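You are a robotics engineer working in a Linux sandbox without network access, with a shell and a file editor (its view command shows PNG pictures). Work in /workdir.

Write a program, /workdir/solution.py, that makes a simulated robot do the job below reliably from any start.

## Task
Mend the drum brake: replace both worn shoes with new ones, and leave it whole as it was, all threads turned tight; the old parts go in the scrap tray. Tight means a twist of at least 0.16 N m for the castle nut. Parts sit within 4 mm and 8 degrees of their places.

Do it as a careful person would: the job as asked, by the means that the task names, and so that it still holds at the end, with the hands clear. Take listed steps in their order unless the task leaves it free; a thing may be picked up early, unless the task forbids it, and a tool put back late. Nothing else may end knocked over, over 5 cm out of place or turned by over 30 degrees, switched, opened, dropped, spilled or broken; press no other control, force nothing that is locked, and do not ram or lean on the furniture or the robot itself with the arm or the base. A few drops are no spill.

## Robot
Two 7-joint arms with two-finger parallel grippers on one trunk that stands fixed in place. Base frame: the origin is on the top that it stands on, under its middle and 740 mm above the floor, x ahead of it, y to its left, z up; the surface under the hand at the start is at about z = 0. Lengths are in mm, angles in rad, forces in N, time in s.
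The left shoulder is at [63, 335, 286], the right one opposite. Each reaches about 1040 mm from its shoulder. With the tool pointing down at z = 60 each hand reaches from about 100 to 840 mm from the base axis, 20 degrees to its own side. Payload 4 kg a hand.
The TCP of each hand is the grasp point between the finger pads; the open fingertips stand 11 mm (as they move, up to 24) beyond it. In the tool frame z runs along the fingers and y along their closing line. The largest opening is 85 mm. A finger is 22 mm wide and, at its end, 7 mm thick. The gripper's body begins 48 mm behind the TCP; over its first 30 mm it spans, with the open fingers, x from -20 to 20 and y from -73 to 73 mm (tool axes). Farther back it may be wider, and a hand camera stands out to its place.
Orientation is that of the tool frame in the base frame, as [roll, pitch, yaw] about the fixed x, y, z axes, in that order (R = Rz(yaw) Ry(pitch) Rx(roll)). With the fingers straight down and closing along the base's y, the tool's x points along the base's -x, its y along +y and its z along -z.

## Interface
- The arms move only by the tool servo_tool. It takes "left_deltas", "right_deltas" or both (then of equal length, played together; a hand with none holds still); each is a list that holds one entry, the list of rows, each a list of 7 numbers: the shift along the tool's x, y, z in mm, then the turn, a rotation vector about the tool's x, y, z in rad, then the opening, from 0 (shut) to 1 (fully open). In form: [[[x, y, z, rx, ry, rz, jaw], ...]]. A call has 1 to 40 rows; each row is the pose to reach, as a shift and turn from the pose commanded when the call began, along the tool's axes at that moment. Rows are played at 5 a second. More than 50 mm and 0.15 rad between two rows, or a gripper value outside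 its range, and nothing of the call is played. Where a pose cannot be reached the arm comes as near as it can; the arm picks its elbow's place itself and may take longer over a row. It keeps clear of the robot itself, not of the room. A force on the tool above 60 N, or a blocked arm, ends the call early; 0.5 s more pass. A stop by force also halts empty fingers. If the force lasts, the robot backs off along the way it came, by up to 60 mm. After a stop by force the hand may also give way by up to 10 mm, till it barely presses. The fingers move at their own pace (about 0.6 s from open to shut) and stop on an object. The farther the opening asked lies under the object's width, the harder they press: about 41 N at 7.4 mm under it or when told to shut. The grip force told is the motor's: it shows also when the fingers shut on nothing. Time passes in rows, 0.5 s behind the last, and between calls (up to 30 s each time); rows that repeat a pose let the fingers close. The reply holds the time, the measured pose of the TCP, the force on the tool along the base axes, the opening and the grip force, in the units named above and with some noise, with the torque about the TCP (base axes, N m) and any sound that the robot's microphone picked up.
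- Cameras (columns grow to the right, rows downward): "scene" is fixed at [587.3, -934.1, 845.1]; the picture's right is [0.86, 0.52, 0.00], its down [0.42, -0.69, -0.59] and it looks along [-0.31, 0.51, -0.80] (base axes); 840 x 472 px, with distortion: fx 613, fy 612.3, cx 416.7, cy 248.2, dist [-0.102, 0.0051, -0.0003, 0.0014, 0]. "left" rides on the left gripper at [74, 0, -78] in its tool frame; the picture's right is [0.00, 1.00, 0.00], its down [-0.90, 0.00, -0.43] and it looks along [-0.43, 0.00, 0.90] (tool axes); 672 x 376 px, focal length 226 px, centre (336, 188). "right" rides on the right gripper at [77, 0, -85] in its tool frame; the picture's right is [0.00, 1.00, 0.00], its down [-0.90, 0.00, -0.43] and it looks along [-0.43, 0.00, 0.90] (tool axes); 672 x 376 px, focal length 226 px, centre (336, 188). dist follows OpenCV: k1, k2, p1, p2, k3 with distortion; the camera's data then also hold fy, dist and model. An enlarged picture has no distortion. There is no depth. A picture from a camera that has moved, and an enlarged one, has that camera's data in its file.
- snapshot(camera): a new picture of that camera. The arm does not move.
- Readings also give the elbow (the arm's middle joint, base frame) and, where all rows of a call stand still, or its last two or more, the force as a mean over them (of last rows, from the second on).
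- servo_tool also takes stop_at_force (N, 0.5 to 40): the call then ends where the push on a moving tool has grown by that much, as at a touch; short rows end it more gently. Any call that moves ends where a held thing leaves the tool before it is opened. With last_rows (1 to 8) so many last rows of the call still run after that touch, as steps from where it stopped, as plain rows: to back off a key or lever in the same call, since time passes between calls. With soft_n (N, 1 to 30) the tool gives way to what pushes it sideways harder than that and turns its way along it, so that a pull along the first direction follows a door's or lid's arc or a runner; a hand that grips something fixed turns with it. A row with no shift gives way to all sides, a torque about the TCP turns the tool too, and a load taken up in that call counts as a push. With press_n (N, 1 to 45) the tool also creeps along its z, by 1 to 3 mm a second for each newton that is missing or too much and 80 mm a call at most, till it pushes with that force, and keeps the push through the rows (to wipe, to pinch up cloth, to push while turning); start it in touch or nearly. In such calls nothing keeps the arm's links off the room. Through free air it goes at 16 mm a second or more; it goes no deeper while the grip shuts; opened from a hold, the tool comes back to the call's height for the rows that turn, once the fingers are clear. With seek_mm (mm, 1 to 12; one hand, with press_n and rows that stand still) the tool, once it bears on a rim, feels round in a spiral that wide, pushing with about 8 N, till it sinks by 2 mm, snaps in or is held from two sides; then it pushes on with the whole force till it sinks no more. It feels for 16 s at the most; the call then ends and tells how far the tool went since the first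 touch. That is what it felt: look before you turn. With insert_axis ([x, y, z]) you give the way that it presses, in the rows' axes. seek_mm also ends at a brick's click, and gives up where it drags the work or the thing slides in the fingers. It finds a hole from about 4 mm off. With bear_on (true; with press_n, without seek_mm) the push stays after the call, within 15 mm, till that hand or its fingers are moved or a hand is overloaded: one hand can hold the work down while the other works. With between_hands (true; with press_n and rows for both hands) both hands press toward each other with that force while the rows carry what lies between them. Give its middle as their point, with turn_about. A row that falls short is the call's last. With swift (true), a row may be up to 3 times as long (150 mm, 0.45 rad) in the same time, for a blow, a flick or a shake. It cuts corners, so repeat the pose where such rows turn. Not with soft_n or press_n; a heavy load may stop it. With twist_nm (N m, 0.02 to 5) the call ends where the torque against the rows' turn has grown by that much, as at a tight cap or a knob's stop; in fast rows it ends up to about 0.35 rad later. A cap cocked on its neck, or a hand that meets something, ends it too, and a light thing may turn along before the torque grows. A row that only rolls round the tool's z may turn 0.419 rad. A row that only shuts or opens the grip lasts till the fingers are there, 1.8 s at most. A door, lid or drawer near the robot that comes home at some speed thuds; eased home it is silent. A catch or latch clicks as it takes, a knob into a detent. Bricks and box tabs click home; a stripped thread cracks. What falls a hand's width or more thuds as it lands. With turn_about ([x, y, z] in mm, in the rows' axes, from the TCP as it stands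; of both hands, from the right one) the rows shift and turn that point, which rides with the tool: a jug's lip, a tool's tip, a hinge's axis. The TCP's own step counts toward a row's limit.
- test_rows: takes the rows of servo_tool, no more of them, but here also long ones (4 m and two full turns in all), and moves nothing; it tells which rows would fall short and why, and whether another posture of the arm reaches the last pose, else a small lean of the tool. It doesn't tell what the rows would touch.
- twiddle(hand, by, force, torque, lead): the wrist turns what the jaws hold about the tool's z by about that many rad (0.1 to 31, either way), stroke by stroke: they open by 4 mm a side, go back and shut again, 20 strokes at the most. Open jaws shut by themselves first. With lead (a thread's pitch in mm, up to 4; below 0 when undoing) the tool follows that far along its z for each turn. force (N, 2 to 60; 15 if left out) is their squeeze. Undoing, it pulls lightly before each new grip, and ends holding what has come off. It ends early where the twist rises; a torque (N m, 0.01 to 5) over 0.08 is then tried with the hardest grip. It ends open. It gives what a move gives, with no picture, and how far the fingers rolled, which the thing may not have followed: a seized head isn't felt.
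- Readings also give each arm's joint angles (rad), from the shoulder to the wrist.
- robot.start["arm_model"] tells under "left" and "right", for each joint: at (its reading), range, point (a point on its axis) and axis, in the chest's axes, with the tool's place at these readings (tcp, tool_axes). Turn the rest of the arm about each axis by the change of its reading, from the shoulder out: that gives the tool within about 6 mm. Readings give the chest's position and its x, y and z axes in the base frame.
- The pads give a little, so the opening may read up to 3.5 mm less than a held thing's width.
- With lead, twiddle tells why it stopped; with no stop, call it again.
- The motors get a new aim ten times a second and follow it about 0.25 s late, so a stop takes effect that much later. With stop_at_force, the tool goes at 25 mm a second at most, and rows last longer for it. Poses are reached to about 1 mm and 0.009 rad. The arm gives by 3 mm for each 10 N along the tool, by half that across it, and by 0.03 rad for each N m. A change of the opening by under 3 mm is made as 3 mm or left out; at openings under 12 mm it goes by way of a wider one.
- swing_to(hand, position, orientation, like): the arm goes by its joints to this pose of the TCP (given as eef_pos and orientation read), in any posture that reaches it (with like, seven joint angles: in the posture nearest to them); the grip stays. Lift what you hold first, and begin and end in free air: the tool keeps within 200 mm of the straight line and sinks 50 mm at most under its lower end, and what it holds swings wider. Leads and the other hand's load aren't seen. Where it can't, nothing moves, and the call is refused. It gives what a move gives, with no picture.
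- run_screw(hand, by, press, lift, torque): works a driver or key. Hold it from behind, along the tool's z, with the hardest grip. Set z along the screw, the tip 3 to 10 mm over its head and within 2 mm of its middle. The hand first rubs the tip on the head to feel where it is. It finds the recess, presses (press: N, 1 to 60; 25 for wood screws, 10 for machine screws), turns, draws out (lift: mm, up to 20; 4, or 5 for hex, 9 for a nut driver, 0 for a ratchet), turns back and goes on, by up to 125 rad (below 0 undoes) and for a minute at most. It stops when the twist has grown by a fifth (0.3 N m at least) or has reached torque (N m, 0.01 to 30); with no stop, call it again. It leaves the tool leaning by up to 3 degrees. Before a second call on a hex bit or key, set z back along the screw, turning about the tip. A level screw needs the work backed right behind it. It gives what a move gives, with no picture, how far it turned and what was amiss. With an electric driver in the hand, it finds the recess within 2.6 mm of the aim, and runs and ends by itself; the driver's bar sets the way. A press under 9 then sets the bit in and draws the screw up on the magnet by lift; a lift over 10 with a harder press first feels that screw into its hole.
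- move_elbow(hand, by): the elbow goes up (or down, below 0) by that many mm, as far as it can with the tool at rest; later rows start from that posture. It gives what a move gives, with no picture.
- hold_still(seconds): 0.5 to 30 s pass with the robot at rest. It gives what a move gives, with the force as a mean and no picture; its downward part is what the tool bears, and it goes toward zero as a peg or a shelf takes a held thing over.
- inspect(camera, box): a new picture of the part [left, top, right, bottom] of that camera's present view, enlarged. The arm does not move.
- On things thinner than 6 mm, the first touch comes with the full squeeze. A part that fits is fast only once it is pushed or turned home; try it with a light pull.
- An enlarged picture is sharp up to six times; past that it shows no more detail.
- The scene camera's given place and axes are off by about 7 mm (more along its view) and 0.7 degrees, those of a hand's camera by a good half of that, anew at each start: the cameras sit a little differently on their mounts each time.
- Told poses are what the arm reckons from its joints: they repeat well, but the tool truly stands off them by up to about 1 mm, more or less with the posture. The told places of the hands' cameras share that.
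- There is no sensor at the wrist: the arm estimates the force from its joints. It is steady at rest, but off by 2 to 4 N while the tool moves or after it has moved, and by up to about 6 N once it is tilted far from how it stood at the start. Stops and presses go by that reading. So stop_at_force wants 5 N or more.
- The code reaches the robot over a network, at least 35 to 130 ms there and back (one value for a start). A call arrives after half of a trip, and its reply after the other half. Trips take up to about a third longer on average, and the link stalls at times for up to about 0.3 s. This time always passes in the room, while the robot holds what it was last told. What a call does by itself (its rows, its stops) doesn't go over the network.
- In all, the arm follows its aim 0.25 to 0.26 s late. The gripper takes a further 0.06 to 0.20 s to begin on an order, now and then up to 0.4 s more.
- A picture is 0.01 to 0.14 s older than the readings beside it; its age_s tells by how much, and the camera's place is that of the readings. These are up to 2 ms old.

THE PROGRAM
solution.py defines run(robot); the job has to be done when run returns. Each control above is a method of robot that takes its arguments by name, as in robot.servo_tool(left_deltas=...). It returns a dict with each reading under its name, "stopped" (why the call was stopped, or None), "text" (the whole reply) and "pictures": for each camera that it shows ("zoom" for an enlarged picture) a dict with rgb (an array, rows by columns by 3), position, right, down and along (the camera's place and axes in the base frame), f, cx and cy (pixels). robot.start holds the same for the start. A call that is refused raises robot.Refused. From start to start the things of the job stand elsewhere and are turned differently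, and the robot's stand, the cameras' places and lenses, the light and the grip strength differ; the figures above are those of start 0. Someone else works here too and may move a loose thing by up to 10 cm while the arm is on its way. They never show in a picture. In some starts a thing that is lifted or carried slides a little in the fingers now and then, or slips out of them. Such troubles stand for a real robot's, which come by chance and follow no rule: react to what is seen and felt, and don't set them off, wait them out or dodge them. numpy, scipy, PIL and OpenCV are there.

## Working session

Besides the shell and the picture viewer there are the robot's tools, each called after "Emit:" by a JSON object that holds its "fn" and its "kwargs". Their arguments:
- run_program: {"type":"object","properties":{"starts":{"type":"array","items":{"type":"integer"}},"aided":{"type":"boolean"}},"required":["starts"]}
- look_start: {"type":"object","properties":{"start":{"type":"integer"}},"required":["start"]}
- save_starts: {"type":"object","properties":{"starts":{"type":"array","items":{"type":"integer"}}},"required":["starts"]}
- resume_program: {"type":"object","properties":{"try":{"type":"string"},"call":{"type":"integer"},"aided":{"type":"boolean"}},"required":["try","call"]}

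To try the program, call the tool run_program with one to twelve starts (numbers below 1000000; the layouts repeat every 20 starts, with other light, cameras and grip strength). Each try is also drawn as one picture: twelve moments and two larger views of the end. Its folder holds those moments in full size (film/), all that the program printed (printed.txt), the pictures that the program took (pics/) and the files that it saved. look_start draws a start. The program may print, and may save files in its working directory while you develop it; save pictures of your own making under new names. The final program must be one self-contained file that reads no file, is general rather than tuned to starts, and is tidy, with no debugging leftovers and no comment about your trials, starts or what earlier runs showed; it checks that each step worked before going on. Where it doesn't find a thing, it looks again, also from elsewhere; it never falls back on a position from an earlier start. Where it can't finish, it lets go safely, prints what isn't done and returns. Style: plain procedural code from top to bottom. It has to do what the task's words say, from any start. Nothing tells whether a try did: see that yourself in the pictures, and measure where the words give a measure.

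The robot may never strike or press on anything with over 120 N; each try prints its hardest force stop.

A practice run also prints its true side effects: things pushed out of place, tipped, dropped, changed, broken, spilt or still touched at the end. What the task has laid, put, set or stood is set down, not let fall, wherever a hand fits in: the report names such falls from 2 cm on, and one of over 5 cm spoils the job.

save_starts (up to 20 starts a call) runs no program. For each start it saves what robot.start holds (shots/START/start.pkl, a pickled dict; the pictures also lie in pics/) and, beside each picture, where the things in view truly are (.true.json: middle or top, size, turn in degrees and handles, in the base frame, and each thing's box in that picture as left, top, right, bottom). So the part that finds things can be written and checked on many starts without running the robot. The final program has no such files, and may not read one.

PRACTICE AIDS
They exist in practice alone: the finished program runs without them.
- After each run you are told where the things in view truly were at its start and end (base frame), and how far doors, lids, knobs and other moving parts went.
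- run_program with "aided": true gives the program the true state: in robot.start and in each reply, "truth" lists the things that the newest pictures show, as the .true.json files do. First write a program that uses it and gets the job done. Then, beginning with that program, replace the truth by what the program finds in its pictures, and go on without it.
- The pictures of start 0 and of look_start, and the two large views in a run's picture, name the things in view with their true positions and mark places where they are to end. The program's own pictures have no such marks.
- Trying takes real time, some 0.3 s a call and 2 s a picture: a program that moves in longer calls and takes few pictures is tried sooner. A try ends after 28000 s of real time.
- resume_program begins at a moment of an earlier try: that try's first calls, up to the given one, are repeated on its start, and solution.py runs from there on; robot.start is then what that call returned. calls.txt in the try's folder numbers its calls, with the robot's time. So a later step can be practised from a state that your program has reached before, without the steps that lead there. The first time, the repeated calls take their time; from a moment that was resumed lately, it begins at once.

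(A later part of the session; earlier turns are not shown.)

```bash
cd /workdir && cat src/30_vis.py src/40_move.py
```

```text
# ---------------------------------------------------------------- pictures

GOOD_FIT = 0.5
CHANCE = 0.22


def make_view(picture, tool=None, opening=None):
    """A picture with its camera; a hand's picture also knows where the fingers were."""
    u, _, vt = np.linalg.svd(np.stack([picture['right'], picture['down'], picture['along']], 1))
    told = pose(picture['position'])
    told[:3, :3] = u @ vt
    return dict(rgb=np.asarray(picture['rgb']), told=told, tool=tool, opening=opening, dist=picture.get('dist'),
                focal=np.array([picture['f'], picture.get('fy', picture['f'])]),
                centre=np.array([picture['cx'], picture['cy']]))


def camera_of(view):
    return view['told'] if view['tool'] is None else view['told'] @ STATE['hand mount']


def project(view, points):
    camera = camera_of(view)
    local = (np.asarray(points, float) - camera[:3, 3]) @ camera[:3, :3]
    flat = local[..., :2] / np.maximum(local[..., 2:], 1.0)
    if view['dist'] is not None:
        k1, k2, p1, p2, k3 = view['dist']
        x, y = flat[..., 0], flat[..., 1]
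        r2 = np.minimum(x * x + y * y, 1.6)
        gain = 1 + r2 * (k1 + r2 * (k2 + r2 * k3))
        flat = np.stack([x * gain + 2 * p1 * x * y + p2 * (r2 + 2 * x * x),
                         y * gain + 2 * p2 * x * y + p1 * (r2 + 2 * y * y)], -1)
    return flat * view['focal'] + view['centre']


def sample(image, pixels):
    """The image's values at pixels of any shape."""
    flat = pixels.reshape(-1, 2).astype(np.float32)
    padded = np.resize(flat, (len(flat) // 512 + 1, 512, 2))
    values = cv2.remap(image, padded, None, cv2.INTER_LINEAR, borderMode=cv2.BORDER_REPLICATE)
    values = values.reshape(len(padded) * 512, -1)
    return values[:len(flat)].reshape(*pixels.shape[:-1], values.shape[1])


def pixel_size(view, point):
    """How many mm one pixel covers at a point."""
    camera = camera_of(view)
    return float((np.asarray(point) - camera[:3, 3]) @ camera[:3, 2] / view['focal'][0])


def cover(view, clouds):
    """The pixels that the clouds of points cover, each taken as convex."""
    mask = np.zeros(view['rgb'].shape[:2], np.uint8)
    for points in clouds:
        cv2.fillConvexPoly(mask, cv2.convexHull(project(view, points).clip(-2e4, 2e4).astype(np.int32)), 255)
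    return mask


def finger_mask(view):
    """The pixels that the hand's own fingers cover."""
    if 'fingers' not in view:
        solids = finger_solids(view['opening']) if view['tool'] is not None else []
        view['fingers'] = cover(view, [carry(view['tool'], skin([s], 100)) for s in solids])
    return view['fingers']


def unhidden(view, pixels):
    """Which pixels lie inside the picture and beside the fingers."""
    inside = ((pixels > 4) & (pixels < np.array(view['rgb'].shape[1::-1]) - 5)).all(-1)
    return inside & (sample(finger_mask(view), pixels)[..., 0] == 0)


def in_sight(view, points, things):
    """Which points the camera sees past the fingers and past the things, given as (solids, pose)."""
    seen = unhidden(view, project(view, points))
    ways = camera_of(view)[:3, 3] - points
    ways /= np.linalg.norm(ways, axis=1, keepdims=True)
    steps = np.concatenate([[0.6, 1.2, 2, 3, 4.2, 5.5], np.arange(7, 40, 2.0), np.arange(42, 125, 4.0)])
    for solids, T in things:
        rays = points[seen, None] + ways[seen, None] * steps[:, None]
        seen[seen] = (distance(solids, carry(np.linalg.inv(T), rays)) > np.minimum(0.1 * steps - 0.2, 0.4)).all(1)
    return seen


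def blur(image, width):
    return cv2.GaussianBlur(image, (0, 0), width).reshape(image.shape)


def shades(view):
    """The picture smoothed, and scaled so that edges in dark and in bright parts count alike."""
    if 'shades' not in view:
        view['shades'] = np.log(blur(view['rgb'].astype(np.float32), 0.9) + 45)
    return view['shades']


def suited(views, solids):
    """The pictures as they best show a part: a spring is told from everything else by being green."""
    if solids is not SPRING:
        return views
    return [dict(view, shades=np.clip((shades(view)[..., 1:2] - shades(view)[..., ::2]).min(-1, keepdims=True), 0, 0.3))
            for view in views]


def slopes(image):
    return [cv2.Sobel(image, cv2.CV_32F, 1 - k, k, scale=0.125).reshape(image.shape) for k in (0, 1)]


def trace(view, solids, T, others=(), gap=None):
    """The visible edge points of a part in its own frame, with their normals in the picture."""
    size = pixel_size(view, T[:3, 3])
    eye = carry(np.linalg.inv(T), camera_of(view)[:3, 3])
    points, ways = edges(solids, eye, gap or max(0.8, 7 * size))
    here = project(view, carry(T, points))
    along = project(view, carry(T, points + 0.5 * ways)) - here
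    length = np.linalg.norm(along, axis=1)
    keep = in_sight(view, carry(T, points), [(solids, T), *others]) & (length * size > 0.1)
    return dict(view=view, points=points[keep], normals=(along[keep] / length[keep, None])[:, ::-1] * [-1, 1], size=size)


def profiles(line, pixels, reach):
    """The edge strength across each traced point, at every pixel from -reach to reach."""
    normals = line['normals'][:, None, None]
    spots = pixels[:, None, None] + np.arange(-reach, reach + 1)[:, None, None] * normals \
        + np.array([-1.5, 0, 1.5])[:, None] * normals[..., ::-1] * [1, -1]
    gx, gy = (sample(g, spots).mean(2) for g in slopes(shades(line['view'])))
    across = np.linalg.norm(gx * normals[:, 0, :, :1] + gy * normals[:, 0, :, 1:], axis=-1)
    sideways = np.linalg.norm(gx * normals[:, 0, :, 1:] - gy * normals[:, 0, :, :1], axis=-1)
    return np.maximum(across - 0.7 * sideways, 0)


def nearest_peaks(strength, width):
    """For each profile the offset of its most likely edge, and how clear that edge is."""
    reach = strength.shape[1] // 2
    middle, before, after = strength[:, 1:-1], strength[:, :-2], strength[:, 2:]
    offsets = np.arange(1 - reach, reach) + 0.5 * (after - before) / np.maximum(2 * middle - before - after, 1e-6)
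    clear = np.where((middle >= before) & (middle > after), middle ** 2 / (middle ** 2 + 0.02 ** 2), 0)
    best = (clear * middle ** 0.3 * np.exp(-0.5 * (offsets / width) ** 2)).argmax(1)
    rows = np.arange(len(best))
    return np.where(clear[rows, best] > 0, offsets[rows, best], 0), clear[rows, best]


def sensitivity(lines, place, x):
    """Where place(x) draws the traced points, and how far each moves across its edge with each unknown."""
    here = place(x)
    moved = [place(x + 0.02 * step) for step in np.eye(len(x))]
    return here, [np.stack([((m[k] - here[k]) * line['normals']).sum(1) / 0.02 for m in moved], 1)
                  for k, line in enumerate(lines)]


def sweep(lines, place, x, trials):
    """Of the trial steps from x, the one that lays the traced points best on edges."""
    here, rates = sensitivity(lines, place, x)
    total = np.zeros(len(trials))
    for line, pixels, rate in zip(lines, here, rates):
        if len(pixels):
            every = max(1, len(pixels) // 350)
            offsets = np.rint(rate[::every].astype(np.float32) @ trials.T.astype(np.float32)).astype(np.int32)
            reach = int(np.abs(offsets).max()) + 1
            strength = maximum_filter1d(profiles(line, pixels, reach)[::every], 1 + 2 * int(0.35 / line['size']), axis=1)
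            strength = (strength / (strength + 0.04)).astype(np.float32)
            total += np.take_along_axis(strength, offsets + reach, 1).sum(0) * every
    return x + trials[total.argmax()]


def settle(lines, place, x, spread, widths=(1.0, 0.6, 0.4, 0.25, 0.25)):
    """Refine the unknowns x until the traced points lie on edges. Also gives the share of points that do."""
    start, share = np.array(x, float), 0.0
    for width in widths:
        here, rates = sensitivity(lines, place, x)
        misses, clear, scales = [], [], []
        for line, pixels in zip(lines, here):
            scale = max(width / line['size'], 1.0 + width)
            offsets, quality = nearest_peaks(profiles(line, pixels, int(2.5 * scale) + 2), scale)
            misses.append(offsets / scale)
            clear.append(quality)
            scales.append(np.full(len(pixels), scale))
        misses, clear = np.concatenate(misses), np.concatenate(clear)
        if len(misses) < 12:
            return x, 0.0
        A, step = np.vstack(rates) / np.concatenate(scales)[:, None], np.zeros(len(x))
        for _ in range(5):
            weights = clear / (1 + ((misses - A @ step) / 0.6) ** 2) ** 2
            step = np.linalg.solve(A.T @ (A * weights[:, None]) + np.diag(1 / np.square(spread)),
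                                   A.T @ (weights * misses) + (start - x) / np.square(spread))
        x = x + step
        share = float(np.mean(clear * (np.abs(misses - A @ step) < 1.0)))
    return x, share


def fit(views, solids, T, frame, reach, others=()):
    """Fit a part's pose to the pictures. reach bounds its three shifts and three turns, along the axes of frame."""
    views, free = suited(views, solids), np.flatnonzero(reach)
    reach = np.array(reach, float)[free]

    def moved(x):
        step = np.zeros(6)
        step[free] = x
        return frame @ nudge(step) @ np.linalg.inv(frame) @ T

    def place(x):
        return [project(line['view'], carry(moved(x), line['points'])) for line in lines]

    x = np.zeros(len(free))
    lines = [trace(view, solids, T, others) for view in views]
    if sum(len(line['points']) for line in lines) < 12:
        return T, 0.0
    size = max(np.linalg.norm(carry(np.linalg.inv(frame) @ T, line['points']), axis=1).max(initial=1) for line in lines)
    steps = np.where(free < 3, 0.7, 0.7 * 57 / size)
    steps *= max(1, (np.prod(2 * (reach // steps) + 1) / 20000) ** (1 / len(free)))
    x = sweep(lines, place, x, lattice(reach, steps))
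    lines = [trace(view, solids, moved(x), others) for view in views]
    x, share = settle(lines, place, x, reach)
    return moved(x), share


def best_of(pairs, key=1):
    return max(pairs, key=lambda pair: pair[key], default=(None, 0.0))


def ground_grid(centre, reach, grid, z=0.0):
    """Points of a level square round centre, indexed by their steps along y and x."""
    steps = np.arange(-int(reach / grid), int(reach / grid) + 1) * grid
    return np.stack(np.broadcast_arrays(centre[0] + steps, centre[1] + steps[:, None], z), -1).astype(np.float32)


def unexplained(view, things):
    """The pixels that lie away from the edges of the things, given as (solids, pose)."""
    mask = np.ones(view['rgb'].shape[:2], np.float32)
    for solids, T in things:
        solids = [dict(s, show='nfs') for s in solids]
        points = carry(T, edges(solids, carry(np.linalg.inv(T), camera_of(view)[:3, 3]), 2)[0])
        for pixel in project(view, points[in_sight(view, points, [(solids, T)])]).astype(int).tolist():
            cv2.circle(mask, pixel, 3, 0, -1)
    return mask


def edge_field(views, points):
    """How clearly the pictures show an edge at each point of a level grid, and twice its direction, as a complex number."""
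    total, count = 0, 0
    for view in views:
        pixels = project(view, points)
        gx, gy = slopes(sample(shades(view), pixels))
        seen = unhidden(view, pixels)
        weight = seen * sample(view['weights'], pixels)[..., 0] if 'weights' in view else seen
        total = total + weight * ((gx + 1j * gy) ** 2).sum(-1) / ((gx * gx + gy * gy).sum(-1) + 0.04 ** 2)
        count = count + seen
    return (total / np.maximum(count, min(len(views), 2))).astype(np.complex64)


def edge_cells(solids, T, grid):
    """The grid cells of a part's edges as seen from above, each with one of twelve directions."""
    points, ways = edges(solids, carry(np.linalg.inv(T), 500 * UP), 2.5 * grid)
    ways = ways @ T[:3, :3].T
    bare = (distance(solids, points[:, None] + np.outer([1.5, 3, 6, 12, 24], T[2, :3])) > 0.05).all(1)
    cells = np.rint(np.column_stack([carry(T, points) / grid, np.arctan2(ways[:, 1], ways[:, 0]) / math.pi * 12 + 6])).astype(int)
    cells[:, 2], cells[:, 3] = cells[:, 2].clip(0), cells[:, 3] % 12
    return np.unique(cells[bare & (np.abs(ways[:, 2]) < 0.75)], axis=0)


def spot(views, solids, poses, centre, reach, grid, rise=0.0, skip=None):
    """For each pose, where within reach of centre and up to rise higher the part matches best: (score, pose), best first.

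    Edges on the bench or on known things do not count, nor do those far from both. A pose with few edges proves less.
    """
    views = [dict(view, shades=blur(shades(view), 0.35 * grid / pixel_size(view, centre))) for view in suited(views, solids)]
    models = [edge_cells(solids, T, grid) for T in poses]
    border, half, layers = np.abs(np.vstack(models)[:, :2]).max() + 1, int(reach / grid), int(rise / grid) + 1
    levels, size = np.unique(np.unique(np.vstack(models)[:, 2])[:, None] + np.arange(layers)), 2 * half + 1
    field = np.zeros((12, levels.max() + 1, size + 2 * border, size + 2 * border), np.int16)
    for level in levels[levels > 0]:
        points = ground_grid(centre, (half + border + 0.5) * grid, grid, level * grid)
        gap = np.minimum(gaps(points, 2 * border * grid, skip), level * grid)
        edge = edge_field(views, points) * (gap > 0.6 * grid) * (gap < 2 * border * grid)
        field[:, level] = np.rint(60 * np.multiply.outer(np.exp(-1j * math.pi / 6 * np.arange(12)), edge).real)
    matches = []
    for T, cells in zip(poses, models):
        score = np.zeros((layers, size, size), np.int16)
        for x, y, z, direction in (cells + [border, border, 0, 0]).tolist():
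            score += field[direction, z:z + layers, y:y + size, x:x + size]
        z, y, x = np.unravel_index(score.argmax(), score.shape)
        evidence = (score[z, y, x] / 60 - CHANCE * (len(cells) + 5)) / (max(map(len, models)) + 5)
        matches.append((CHANCE + evidence, shifted(T, centre * [1, 1, 0] + grid * np.array([x - half, y - half, z]))))
    return sorted(matches, key=lambda match: -match[0])


def refine(views, name, T, reach):
    """Fit a part among the known things, widely and then narrowly. A washer has no turn to find."""
    for share in (1, 0.4):
        bounds = share * np.array([*reach[:5], reach[5] * (name != 'washer')])
        T, quality = fit(views, shape(name), T, T @ pose(middle(name)) if reach[2] else pose(carry(T, middle(name))), bounds, others(name))
    return T, quality


def fit_matches(views, name, matches, reach, count, trust=1.0):
    """Fit a count of the likeliest matches of each tilt, two to a place at most. Gives (pose, quality + trust * score), best first."""
    tried, fits = {}, []
    for score, T in matches:
        alike = tried.setdefault(round(tilt_of(T)), [])
        beside = [U for U in alike if np.linalg.norm(carry(U, middle(name)) - carry(T, middle(name))) < 15]
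        if len(alike) < count and len(beside) < 2 and all(apart(name, T, U) > 0.25 * girth(name) for U in beside):
            alike.append(T)
            T, quality = refine(views, name, T, reach)
            fits.append((T, (quality + trust * score) * rests(name, T)))
    return sorted(fits, key=lambda pair: -pair[1])


# ---------------------------------------------------------------- moving the arm

SHOULDER = np.array([60.0, -330.0, 286.0])
HAND_LENGTH = 309.5
LEAST_STRETCH = 240.0
FINGERS_DOWN = pose(pitch=180)
HIGH = 320.0
ALOFT = 400.0
MAP_GRID = 2.0
HAND_CAMERA = pose((77, 0, -85), 90, 0, -25.5)


def note(reply):
    """Keep the readings of a reply."""
    STATE['tool'] = pose(reply['right_eef_pos'], *np.degrees(reply['right_orientation'])[::-1])
    STATE['width'] = reply['right_width']
    STATE['force'] = np.array(reply['right_ft_force'])
    STATE['foot turn'], STATE['wrist roll'] = np.degrees(reply['right_joint angles'])[[0, 6]]
    STATE['elbow'] = np.array(reply['right_elbow'])
    return reply


def spin_between(A, B):
    """The part of the turn from A to B that is about the vertical."""
    change = B[..., :3, :3] @ A[:3, :3].T
    return np.degrees(np.arctan2(change[..., 1, 0] - change[..., 0, 1], change[..., 0, 0] + change[..., 1, 1]))


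def bearing_of(points):
    """The direction from the shoulder to each point, as seen from above."""
    return np.degrees(np.arctan2(points[..., 1] - SHOULDER[1], points[..., 0] - SHOULDER[0]))


def wrist_of(T):
    return T[..., :3, 3] - HAND_LENGTH * T[..., :3, 2]


def posture(T):
    """The wrist's distance from the shoulder, and how far the hand is twisted from facing the arm's foot."""
    wrist = wrist_of(T)
    return np.linalg.norm(wrist - SHOULDER, axis=-1), wrap(spin_between(FINGERS_DOWN, T) - bearing_of(wrist) - 180)


def upright(position, twist):
    """The tool's pose with the fingers straight down and the hand twisted by that much."""
    return pose(position, bearing_of(position) + 180 + twist) @ FINGERS_DOWN


def lift(T, height, step):
    """Poses from T straight up or down to a height."""
    rise = height - T[2, 3]
    return [raised(T, by) for by in np.linspace(0, rise, int(abs(rise) / step) + 2)[1:]]


def way(B, step, turn=8.0):
    """Poses from where the hand is to B. It turns the way round that keeps the wrist's roll within its range."""
    A = STATE['aim']
    spin = spin_between(A, B)
    lean = Rotation.from_matrix(pose(yaw=-spin)[:3, :3] @ B[:3, :3] @ A[:3, :3].T).as_rotvec(degrees=True)

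    def poses(spin, count):
        return [pose(A[:3, 3] + t * (B[:3, 3] - A[:3, 3]), t * spin) @ nudge([0, 0, 0, *(t * lean)]) @ shifted(A, -A[:3, 3])
                for t in np.arange(count + 1) / count]

    rolls = np.unwrap([posture(T)[1] for T in poses(spin, 12)], period=360)
    spin -= 360 * round(rolls[-1] / 360) + 360 * round((STATE['wrist roll'] - rolls[0]) / 360)
    return poses(spin, math.ceil(max(np.linalg.norm(B[:3, 3] - A[:3, 3]) / step, math.hypot(spin, *lean) / turn, 1)))[1:]


def play(robot, path, **options):
    """Move the hand through the poses. Gives why it stopped early, or None."""
    path = path + path[-1:]
    for first in range(0, len(path), 20):
        rows = []
        for T in path[first:first + 20]:
            step = np.linalg.inv(STATE['aim']) @ T
            rows.append([*step[:3, 3].tolist(), *Rotation.from_matrix(step[:3, :3]).as_rotvec().tolist(), STATE['jaw'] / 85])
        reply = note(robot.servo_tool(right_deltas=[rows], **options))
        STATE['aim'] = T
        if reply['stopped'] or 'out of reach' in reply['text']:
            STATE['aim'] = STATE['tool']
            return reply['stopped'] or 'out of reach'
    miss = np.linalg.inv(T) @ STATE['tool']
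    trust = 0.4 if np.linalg.norm(miss[:3, 3]) < 2.5 else 1.0
    STATE['aim'] = T @ nudge(trust * np.array([*miss[:3, 3], *Rotation.from_matrix(miss[:3, :3]).as_rotvec(degrees=True)]))
    return None


def go(robot, T, step=40.0, **options):
    return play(robot, way(T, step), **options)


def rise_to(robot, height):
    """Lift the hand straight up, unless it is that high already."""
    if STATE['aim'][2, 3] < height:
        play(robot, lift(STATE['aim'], height, 15))


def tuck_in_left_arm(robot):
    """Draw the idle left hand straight in towards its foot, out of the right arm's way."""
    T = pose(robot.start['left_eef_pos'], *np.degrees(robot.start['left_orientation'])[::-1])
    foot = SHOULDER * [1, -1, 0]
    spoke = T[:3, 3] * [1, 1, 0] - foot
    shift = (foot + 300 * spoke / np.linalg.norm(spoke) + ALOFT * UP - T[:3, 3]) @ T[:3, :3]
    robot.servo_tool(left_deltas=[[[*(min(k / 14, 1) * shift).tolist(), 0, 0, 0, 1] for k in range(1, 17)]])


def straighten(robot, place):
    """Take the hand high over a place, and swing the arm into its plain posture with the elbow up."""
    T = upright(place * [1, 1, 0] + ALOFT * UP, 0)
    rise_to(robot, ALOFT)
    if STATE['tool'][2, 3] > HIGH:
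        go(robot, T, 20)
        try:
            note(robot.swing_to(hand='right', position=T[:3, 3].tolist(), like=[math.radians(bearing_of(place)), 0, 0, 1.6, 0, 1.5, 0],
                                orientation=Rotation.from_matrix(T[:3, :3]).as_euler('xyz').tolist()))
        except robot.Refused:
            note(robot.move_elbow(hand='right', by=300))
        STATE['aim'] = STATE['tool']


def set_jaw(robot, opening):
    """Open or shut the fingers, and give the opening that they come to."""
    STATE['jaw'] = float(np.clip(opening, 0, 85))
    play(robot, [STATE['aim']])
    return STATE['width']


def room(points, skip=None):
    """How far the points stay from the known things, from the bench and from what may stand beside it."""
    cells = np.rint((points[:, :2] - STATE['map'][0, 0, :2]) / MAP_GRID).astype(int).clip(0, len(STATE['map']) - 1)
    least = min(25.0, (points[:, 2] - STATE['heights'][cells[:, 1], cells[:, 0]]).min())
    return gaps(points, least, skip).min() if least > 0 else least


def headroom(T):
    """How far a pose must rise for the hand and its load to pass freely, and for the arm to reach it."""
    points = hand_skin(round(STATE['width']))[::3]
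    if STATE['held']:
        points = np.vstack([points, carry(np.linalg.inv(STATE['grip']), SKINS[kind(STATE['held'])])])
    points = carry(T, points)
    rise = max(0.0, 40 - points[:, 2].min())
    while (lack := 13 - room(points + rise * UP)) > 0 or posture(raised(T, rise))[0] < LEAST_STRETCH:
        rise += max(lack, 4)
    return rise


def travel(robot, goal):
    """Take the hand to a pose: up, round the arm's foot as low as is free, and down. Gives why it stopped, or None."""
    start, step = STATE['aim'], 12.0 if STATE['held'] else 20.0
    path = [start] + way(goal, step)
    spokes = np.array([T[:3, 3] - SHOULDER for T in path]) * [1, 1, 0]
    lengths = np.linalg.norm(spokes, axis=1, keepdims=True)
    bends = spokes * (np.linspace(lengths[0], lengths[-1], len(path)) / lengths - 1)
    path = [shifted(T, bend + (min(start[2, 3], goal[2, 3]) - T[2, 3]) * UP) for T, bend in zip(path, bends)]
    rises = np.array([headroom(T) for T in path])
    rises[[0, -1]] = np.maximum(rises[[0, -1]], np.array([start[2, 3], goal[2, 3]]) - path[0][2, 3])
    path = [raised(T, (rises - step * np.abs(np.arange(len(path)) - k)).max()) for k, T in enumerate(path)]
    return play(robot, lift(start, path[0][2, 3], step) + path[:1] + path + path[-1:] * 2 + lift(path[-1], goal[2, 3], step))


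def visit(robot, T):
    """Take the hand to a pose, or to the lowest free place above it. Gives why it stopped, or None."""
    bearing = bearing_of(wrist_of(STATE['aim']))
    if not STATE['held'] and abs(STATE['foot turn'] - bearing) > 100:
        straighten(robot, WORLD['brake'][:3, 3])
    elif abs((STATE['elbow'] - SHOULDER) @ unit(bearing + 90)) > 130:
        note(robot.move_elbow(hand='right', by=300))
        STATE['aim'] = STATE['tool']
    stopped = travel(robot, raised(T, headroom(T)))
    if stopped and not (STATE['held'] and STATE['width'] < 5):
        straighten(robot, WORLD['brake'][:3, 3])
        stopped = travel(robot, raised(T, headroom(T)))
    return stopped


def look(robot, points=None, margin=6.0):
    """A picture from the hand, enlarged so that it just shows the points."""
    box = [0, 0, 672, 376]
    if points is not None:
        local = carry(np.linalg.inv(STATE['tool'] @ HAND_CAMERA @ STATE['hand mount']), np.reshape(points, (-1, 3)))
        depth = np.maximum(local[:, 2:], 20)
        pixels, border = local[:, :2] / depth * 226 + [336, 188], margin * 226 / depth
        low, high = (pixels - border).min(0), (pixels + border).max(0)
        half = np.array([336, 188]) * np.clip(((high - low) / [672, 376]).max(), 1 / 6, 1)
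        middle = np.clip((low + high) / 2, half, [672, 376] - half)
        box = np.rint([*(middle - half), *(middle + half)]).astype(int).tolist()
    reply = robot.snapshot(camera='right') if box[2] - box[0] > 640 else robot.inspect(camera='right', box=box)
    picture = reply['pictures'].get('zoom') or reply['pictures']['right']
    return make_view(picture, STATE['tool'], STATE['width'])
```

```bash
cd /workdir && cat src/45_plan.py src/50_survey.py
```

```text
# ---------------------------------------------------------------- choosing a grip and a place

def grips(width, opening, places, pitches, depths, makeshift=0, rolls=(0,)):
    """Tool poses in a part's frame. The fingers close along each place's y, with their tips each depth past it.

    makeshift is the cost of a grip that serves only for a part that has fallen.
    A part that is taken with a roll about its x turns by that much between the closing fingers.
    """
    held = [(place @ pose(yaw=turn) @ FINGERS_DOWN @ pose(pitch=pitch) @ pose((0, 0, depth - tip_reach(width))), 0.4 * rank)
            for place in places for turn in (0, 180) for pitch in pitches for rank, depth in enumerate(depths)]
    return [dict(pose=pose(roll=roll) @ T, held=T, width=width, opening=opening, makeshift=makeshift > 0,
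                 cost=cost + makeshift * (1 + abs(roll) / 10)) for T, cost in held for roll in rolls]


ALL_ROUND = range(-180, 180, 15)
NUT_FLATS, NUT_CORNERS = ([pose((0, 0, 6), yaw) for yaw in range(first, 180, 60)] for first in (30, 0))
WASHER_RIM, DRUM_HUB = ([pose((0, 0, z), yaw) for yaw in range(0, 180, 15)] for z in (3, 46))
SPRING_COIL, SPRING_ENDS = ([pose((x, 0, 0), roll=roll) for x in places for roll in range(-90, 91, 45)]
                            for places in ((-16, -8, 0, 8, 16), (-29, -23, 23, 29)))
SPRING_LENGTH = [pose(roll=roll) @ pose((0, y, 0), 90) for roll in range(-120, 121, 15) for y in (-7, 0, 7)]
GRIPS = dict(
    nut=grips(24, 38, NUT_FLATS, [0], [4.5]) + grips(24, 36, NUT_FLATS, ALL_ROUND, [7, 4, 1, -2], 2)
    + grips(28, 38, NUT_CORNERS, ALL_ROUND, [7, 4, 1, -2], 2),
    washer=grips(30, 42, WASHER_RIM, [0], [2]) + grips(30, 38, WASHER_RIM, ALL_ROUND, [7, 2, -1], 2),
    drum=grips(40, 58, DRUM_HUB, [-8, 0, 8], [8]) + grips(40, 54, DRUM_HUB, [-30, -15, 0, 15, 30], [6, 2], 2),
    spring=grips(12, 15.5, [pose((x, 0, 0)) for x in (-9, -7, 7, 9)], [-18, -14, 14, 18], [0.6], rolls=(-15, -11, 0, 11, 15))
    + grips(12, 15.5, [pose((x, 0, 0)) for x in (-8, 8)], [0], [2.5], rolls=(-15, -11, 0, 11, 15))
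    + grips(12, 15.5, SPRING_COIL, [-30, -22, -15, 15, 22, 30], [2, 0.5], 2, range(-20, 21, 10))
    + grips(12, 15.5, SPRING_COIL, [-14, -7, 0, 7, 14], [3.5, 2], 2, range(-20, 21, 10))
    + grips(12, 15.5, SPRING_ENDS, [-14, -7, 0, 7, 14], [3.5, 2], 4, range(-20, 21, 10))
    + grips(78, 85, SPRING_LENGTH, [0], [4, 2.5], 6),
    shoe=grips(10, 18, [pose(56.3 * unit(a) + 14 * UP, a + 90) for a in (-12, 0, 12)], [-30, -24, -18, -9, 0, 9, 18, 24, 30], [2])
    + grips(10, 18, [pose(56.3 * unit(a) + 16 * UP, a + 90) for a in range(-20, 21, 10)], range(-70, 71, 10), [2], 2)
    + grips(26, 36, [pose(49 * unit(a) + 3 * UP, a + 90) for a in range(-50, 51, 10)], ALL_ROUND, [6, 1], 2)
    + [grip for a in range(-60, 61, 10)
       for grip in grips(22, 32, [pose(56 * unit(a) + 11 * UP, a, 0, 90)], ALL_ROUND, [6, 3, 1], 2 + abs(a) / 30)])


def strain(T, openings):
    """How awkward tool poses are for the arm; infinite where it cannot take them."""
    stretch, twist = posture(T)
    lean = np.degrees(np.arccos(np.clip(-T[..., 2, 2], -1, 1)))
    tips = T[..., 2, 3] + (tip_reach(openings) - 2) * T[..., 2, 2] - 11 * np.abs(T[..., 2, 0]) - (openings / 2 + 7) * np.abs(T[..., 2, 1])
    cost = (lean / 25) ** 2 + (twist / 110) ** 2 + (np.maximum(290 - stretch, 0) / 50) ** 2
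    return np.where((stretch > LEAST_STRETCH) & (stretch < 700) & (lean < 48) & (np.abs(twist) < 150) & (tips > 0), cost, np.inf)


def tightness(T, grip, skip):
    """A cost for how narrowly the hand gets to a pose and away, along its fingers and straight up."""
    wide, shut = hand_skin(grip['opening']), hand_skin(grip['width'])
    least = min(room(carry(T, shut), skip[0]), room(carry(T, wide), skip[1])) + 0.7
    for back in (3, 10, 20, 32, 46, 60):
        if least > 0.9:
            least = min(least, room(carry(T, wide - back * UP), skip[1]), room(carry(T, shut) + back * UP, skip[0]))
    return 1.5 * max(4 - least, 0) + 0.1 * max(10 - least, 0) if least > 0.9 else np.inf


def blocked(poses, openings):
    """A quick test of many tool poses: which put some point of the open hand inside a thing."""
    free = np.ones(len(poses), bool)
    for opening, every in itertools.product(np.unique(openings), (101, 19)):
        rows = np.flatnonzero(free & (openings == opening))
        points = hand_skin(opening)[::every] @ poses[rows, :3, :3].transpose(0, 2, 1) + poses[rows, None, :3, 3]
        free[rows] = gaps(points, 1).min(1) > 0.2
    return ~free


def likely_grips(name, choice):
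    """Those of the grips that the arm can take on a part and that pass the quick test, with their costs."""
    poses, openings = WORLD[name] @ np.array([grip['pose'] for grip in choice]), np.array([grip['opening'] for grip in choice])
    costs = strain(poses, openings)
    usable = np.flatnonzero(np.isfinite(costs))
    usable = usable[~blocked(poses[usable], openings[usable])]
    return [choice[k] for k in usable], costs[usable]


def takeable(name, choice):
    return any(np.isfinite(tightness(WORLD[name] @ grip['pose'], grip, (name, None))) for grip in likely_grips(name, choice)[0])


def plan(name, goals, choice):
    """The best of the grips and goals for moving a part, or None. goals are (cost, pose). A held part has but one grip."""
    choice, costs = likely_grips(name, choice) if name in WORLD else (choice, 0)
    if not goals or not choice:
        return None
    held, openings, extra = (np.array([grip[key] for grip in choice]) for key in ('held', 'opening', 'cost'))
    totals = np.array([cost + costs + extra + strain(goal @ held, openings) for cost, goal in goals])
    taking, best, least, checks = {} if name in WORLD else {0: 0}, None, np.inf, 1500
    for flat in np.argsort(totals, axis=None):
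        row, column = divmod(flat, len(choice))
        if totals[row, column] >= least or checks <= 0:
            break
        grip, goal = choice[column], goals[row][1]
        if column not in taking:
            taking[column], checks = tightness(WORLD[name] @ grip['pose'], grip, (name, None)), checks - 1
        if totals[row, column] + taking[column] < least:
            total, checks = totals[row, column] + taking[column] + tightness(goal @ grip['held'], grip, (name, name)), checks - 1
            if total < least - 0.3:
                best, least, checks = (grip, goal), total, min(checks, 100)
    return best


def off_kept_place(name, points):
    """How far the points lie from the place on the bench that is kept free for the drum."""
    if name == 'drum' or STATE['kept place'] is None:
        return np.inf
    return np.linalg.norm((points - STATE['kept place'])[:, :2], axis=1) - girth('drum')


def free_places(name, count):
    """Places on bare bench with room for a part, as (cost, point): near it, and far from edges and other things."""
    points = STATE['map'][::6, ::6].reshape(-1, 3).astype(float)
    margin = STATE['inland'][::6, ::6].ravel() - girth(name)
    gap = np.minimum(gaps(points + 5 * UP, girth(name) + 40, name), off_kept_place(name, points)) - girth(name)
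    here = carry(WORLD[name] if name in WORLD else held_pose(), middle(name))
    reach = np.linalg.norm((points - SHOULDER)[:, :2], axis=1)
    lack = np.maximum(8 - margin, 12 - gap).clip(0)
    costs = np.linalg.norm((points - here)[:, :2], axis=1) / 100 + (np.abs(reach - 430) - 140).clip(0) / 30 \
        + (60 - margin).clip(0) / 25 + (25 - margin).clip(0) / 5 + (38 - gap).clip(0) / 10 + lack / 4
    costs[(reach > 685) | (lack > girth(name) - np.ptp(SKINS[kind(name)], axis=0)[:2].min() / 2)] = np.inf
    places = []
    while len(places) < count and np.isfinite(costs.min()):
        places.append((costs.min(), points[costs.argmin()]))
        costs[np.linalg.norm(points - places[-1][1], axis=1) < 30] = np.inf
    return places


def lies_free(name, T, spare=0.0):
    """Whether a part lies on the bench with room round it."""
    points = carry(T, SKINS[kind(name)])
    return points[:, 2].min() < 3 and min(room(points + 12 * UP, name), np.min(off_kept_place(name, points)) - 3) > 5 + spare


def bench_goals(name):
    """Upright poses for a part on the bench. A rolled spring is let go just over it, turned so that it tips towards flat."""
    ways = [(0, 0, 0)] + [(4, 6.5, 7), (45, 0, 20), (49, 6.5, 27), (90, 0, 40)] * (kind(name) == 'spring')
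    return [(cost + extra, standing(name, pose(yaw=yaw, roll=side), place + height * UP))
            for cost, place in free_places(name, 8) for yaw in range(0, 360, 30) if lies_free(name, standing(name, pose(yaw=yaw), place), 3)
            for roll, height, extra in ways for side in {roll, -roll}]


def in_tray(T):
    """Whether a shoe in that pose lies in the tray."""
    points = carry(np.linalg.inv(WORLD['tray']) @ T, SKINS['shoe'])
    return (np.abs(points[:, :2]) < [85, 80]).all() and points[:, 2].min() < 33


def tray_goals(name):
    """Poses for a shoe in the tray, upright or else lying as it does now, and off the middle so that another finds room."""
    goals, tilt = [], tilt_of(WORLD[name] if name in WORLD else held_pose())
    ways = [turn for turn in resting_turns('shoe')[::6] if tilt_of(turn) < 1 or abs(tilt_of(turn) - tilt) < 40]
    for x, y, turn in itertools.product(range(-45, 46, 15), range(-45, 46, 15), ways):
        T = WORLD['tray'] @ standing(name, turn, np.array([x, y, 4.0]))
        points = carry(np.linalg.inv(WORLD['tray']) @ T, SKINS['shoe'])
        if (np.abs(points[:, :2]) < [75, 70]).all():
            crowded = room(carry(T, SKINS['shoe']) + 6 * UP, name) < 5
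            goals.append((8 * crowded + tilt_of(T) / 60 - math.hypot(x, y) / 15, raised(T, 27 * crowded)))
    return goals


def allows(name, T, grip, key):
    """Whether the hand can be at a part in that pose, with the grip as it is taken ('pose') or as it is then 'held'."""
    return np.isfinite(strain(T @ grip[key], grip['opening'])) and np.isfinite(tightness(T @ grip[key], grip, (name, name)))


def regrip_plan(name, goals):
    """A move to the bench after which a part can be taken to one of the goals, or at least lies nearer to upright."""
    fitting = [grip for grip in GRIPS[kind(name)] if not grip['makeshift'] and any(allows(name, T, grip, 'held') for _, T in goals[:14])]
    places, turn = bench_goals(name), shifted(WORLD[name], -WORLD[name][:3, 3])
    handy = [(cost, T) for cost, T in places if tilt_of(T) > 1 or any(allows(name, T, grip, 'pose') for grip in fitting)]
    tipped = [nudge([0, 0, 0, *(angle * unit(axis))]) @ turn for axis in range(0, 360, 15) for angle in (30, 45, 60, 75)]
    tipped = [(tilt_of(T) / 6, pose(yaw=yaw) @ T) for T in sorted(tipped, key=tilt_of)[:24] for yaw in range(0, 360, 45)]
    steady = [(0, T) for T in resting_turns(kind(name))[::3] if tilt_of(T) > 1]
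    return plan(name, handy, GRIPS[kind(name)]) or plan(name, [
        (cost + extra, standing(name, T, place)) for cost, place in free_places(name, 3)
        for extra, T in steady + tipped if tilt_of(T) < tilt_of(turn) - 15], GRIPS[kind(name)])


# ---------------------------------------------------------------- the first look round

CLOSED_BRAKE = PLATE + [dict(s, z=(s['z'][0] + STACK['drum'], s['z'][1] + STACK['drum'])) for s in DRUM[:3]]


def turns(period, step, z=0.0):
    return [pose((0, 0, z), yaw) for yaw in np.arange(0, period, step)]


def calibrate(views, T):
    """Find how the hand camera sits on its mount, and the brake with its drum, washer and nut. Gives the fit's quality."""
    seen = [fit([view], CLOSED_BRAKE, T, T, (14, 14, 12, 0, 0, 3))[0] for view in views]
    A = np.vstack([np.hstack([-view['told'][:3, :3], np.eye(3, 2)]) for view in views])
    misses, weights = np.concatenate([U[:3, 3] - T[:3, 3] for U in seen]), np.ones(len(A))
    for _ in range(6):
        x = np.linalg.lstsq(A * weights[:, None], misses * weights, rcond=None)[0]
        weights = 1 / np.hypot(1.5, misses - A @ x)
    STATE['hand mount'] = STATE['hand mount'] @ pose(x[:3])
    WORLD['brake'] = shifted(T, (*x[3:], 0)) @ pose(yaw=np.median([yaw_of(np.linalg.inv(T) @ U) for U in seen]))
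    for name, z in STACK.items():
        WORLD[name] = WORLD['brake'] @ pose((0, 0, z))
    names = ['brake', *STACK]
    for widths in ((2, 1.3, 0.8, 0.5), (0.6, 0.4, 0.25, 0.25)):
        for name, period in (('drum', 72), ('nut', 60)):
            WORLD[name] = best_of(fit(views, shape(name), WORLD[name] @ U, WORLD[name], (0, 0, 0, 0, 0, 8), others(name))
                                  for U in turns(period, 12))[0]
        mount, brake = STATE['hand mount'], WORLD['brake']
        lines = [dict(trace(view, shape(name), WORLD[name], others(name)), pose=np.linalg.inv(brake) @ WORLD[name])
                 for view in views for name in names]

        def place(x):
            STATE['hand mount'] = mount @ nudge(x[:6])
            return [project(line['view'], carry(brake @ pose(x[6:9], x[9]) @ line['pose'], line['points'])) for line in lines]

        x, share = settle(lines, place, np.zeros(10), np.array([3, 3, 3, 0.6, 0.6, 0.6, 3, 3, 0.03, 2]), widths)
        place(x)
        for name in names:
            WORLD[name] = brake @ pose(x[6:9], x[9]) @ np.linalg.inv(brake) @ WORLD[name]
    return share


def find_leaflet(views):
    """Find the leaflet that stands facing the brake, by its face being brighter just inside its rim than just outside."""
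    rim = [((x, 0), (0, 18)) for x in range(-180, 181, 40)] + [((210 * k, y), (-18 * k, 0)) for k in (1, -1) for y in range(30, 200, 30)]
    pairs = carry(pose((0, -96.5, 0), roll=60), [[[*np.add(at, k * np.array(step)), 0] for k in (1, -1)] for at, step in rim])
    places, matches = lattice((350, 170, 0), (14, 14, 1)) + (0, 330, 0), []
    for yaw in range(0, 360, 5):
        turned, contrast = pose(WORLD['brake'][:3, 3], yaw), 0
        for view in views:
            pixels = project(view, carry(turned, places[:, None, None] + pairs))
            shade = sample(shades(view)[..., 2], pixels)[..., 0]
            contrast = contrast + (unhidden(view, pixels).all(-1) * (shade[..., 0] - shade[..., 1]).clip(-0.4, 0.4)).sum(1)
        matches.append((contrast.max(), turned @ pose(places[contrast.argmax()])))
    T, quality = best_of(refine(views, 'leaflet', T, (20, 20, 0, 0, 0, 5)) for _, T in sorted(matches, key=lambda match: -match[0])[:20])
    if quality > GOOD_FIT:
        WORLD['leaflet'] = T


def map_bench(views):
    """Bare bench is where the wood's grain in two pictures agrees and its tone is even. Beyond it anything may stand."""
    points, grains, tones = ground_grid(WORLD['brake'][:3, 3], 520, MAP_GRID), [], []
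    for view in views:
        pixels = project(view, points)
        image, seen = sample(shades(view), pixels).mean(-1), unhidden(view, pixels)
        grain = blur(image, 0.6) - blur(image, 2)
        grains.append((seen * grain / np.sqrt(blur(grain * grain, 2) + 1e-5), seen))
        tones.append(cv2.medianBlur(image, 5))
    agree = np.zeros_like(tones)
    for (i, (a, sees_a)), (k, (b, sees_b)) in itertools.combinations(enumerate(grains), 2):
        alike = blur(a * b, 7) > 0.4 * np.sqrt(blur(a * a, 7) * blur(b * b, 7) + 1e-3)
        agree[[i, k]] = np.maximum(agree[[i, k]], alike & sees_a & sees_b)
    uneven = [np.abs(tone - blur(tone * wood, 20) / (blur(wood, 20) + 1e-6)) for tone, wood in zip(tones, agree)]
    patches = label(((uneven * agree).sum(0) < 0.17 * agree.sum(0)) | (gaps(points + 3 * UP, 30) < 28))[0]
    bench = patches == patches[len(points) // 2, len(points) // 2]
    STATE.update(map=points, inland=distance_transform_edt(np.pad(bench, 1))[1:-1, 1:-1] * MAP_GRID,
                 heights=np.minimum(2.5 * MAP_GRID * distance_transform_edt(~bench), 290))


def find_brake(robot):
    """Look at the brake from all round, from high up and from close by. Gives the wide pictures."""
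    first = [make_view(robot.start['pictures']['scene']), make_view(robot.start['pictures']['right'], STATE['tool'], 85)]
    set_jaw(robot, 0)
    for bearing in (0, -40, 40, -80):
        score, T = best_of((spot([view], CLOSED_BRAKE, turns(90, 5), SHOULDER + (250, 0, 0), 450, 3)[0] for view in first), 0)
        if score > 0.31:
            centre, wide, near = T[:3, 3], [], []
            straighten(robot, centre)
            for twist in (-135, -45, 45, 135):
                go(robot, upright(centre + HIGH * UP, twist) @ pose((100, 0, 0)))
                wide.append(look(robot))
            score, T = spot(wide, CLOSED_BRAKE, turns(90, 3), centre, 50, 2)[0]
        if score > 0.28:
            centre = T[:3, 3]
            go(robot, upright(centre + HIGH * UP, 135))
            for twist, side in ((135, 35), (45, -35), (-45, 35), (-135, -35)):
                go(robot, upright(centre + 180 * UP, twist) @ pose((-10, side, 0)))
                near.append(look(robot, centre + 70 * UP, 85))
            if calibrate(near + wide, T) > 0.5:
                return wide
            STATE['hand mount'] = np.eye(4)
        straighten(robot, SHOULDER + 350 * unit(bearing))
        go(robot, STATE['aim'] @ pose(yaw=90))
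        first = [look(robot), make_view(robot.snapshot(camera='scene')['pictures']['scene'])]
    raise Stuck('the brake was not found')


def find_standing(views, name, centre, reach):
    """Find the tray or a shoe that stands upright on the bench within reach of centre. Tells whether it is there."""
    matches = spot(views, shape(name), turns(PERIOD[kind(name)], 5), centre, reach, 2.5, skip=name)
    T, score = fit_matches(views, name, matches, (5, 5, 0, 0, 0, 10), 6)[0]
    if score > (0.95 if name == 'tray' else 0.8):
        WORLD[name] = T
    return WORLD.get(name) is T


def survey(robot):
    """Find the brake, the scrap tray, the two new shoes and the bare bench."""
    WORLD['arm'] = pose(SHOULDER * [1, 1, 0])
    tuck_in_left_arm(robot)
    views = find_brake(robot)
    find_leaflet(views)
    centre = WORLD['brake'][:3, 3]
    for bearing in (45, 135, 225, 315):
        if all([name in WORLD or find_standing(views, name, centre, 430) for name in ('tray', *NEW_SHOES)]):
            STATE['first views'], STATE['first world'] = views[:4], dict(WORLD)
            map_bench(views)
            past_shoes = centre + 1.5 * sum(WORLD[name][:3, 3] - centre for name in NEW_SHOES)
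            return map_bench(views + look_round(robot, past_shoes + 260 * UP, 60, None, 0))
        rise_to(robot, HIGH)
        for twist in (-90, 90):
            go(robot, upright(centre + 130 * unit(bearing) + HIGH * UP, twist))
            views.append(look(robot))
    raise Stuck('the scrap tray or a new shoe was not found')


def inner_parts(brake):
    """Where the worn shoes and the springs belong on a brake."""
    return {f'{which} {name}': brake @ pose(yaw=yaw) @ pose(place) for which, yaw in (('first', 0), ('second', 180))
            for name, place in (('worn shoe', (0, 0, 45)), ('spring', (0, 30.2, 66)))}


def look_inside(robot):
    """Find which way round the shoes and springs lie in the open brake."""
    brake, views = WORLD['brake'], []
    for twist in (-45, 45, 135, -135):
        visit(robot, upright(brake[:3, 3] + 165 * UP, twist) @ pose((-25, 0, 0)))
        views.append(look(robot, brake[:3, 3] + 60 * UP, 70))
        trials = []
        for turned in (brake, brake @ pose(yaw=90)):
            WORLD.update(inner_parts(turned), brake=turned)
            fits = {name: fit(views, shape(name), T, T, (3, 3, 0, 0, 0, 3), others(name)) for name, T in inner_parts(turned).items()}
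            good = {name: T for name, (T, quality) in fits.items() if quality > GOOD_FIT}
            trials.append(({'brake': turned, **inner_parts(turned), **good}, np.mean([q for _, q in fits.values()])))
        found, quality = best_of(trials)
        WORLD.update(found)
        if quality > GOOD_FIT:
            return
    raise Stuck('the shoes and springs were not found in the brake')
```

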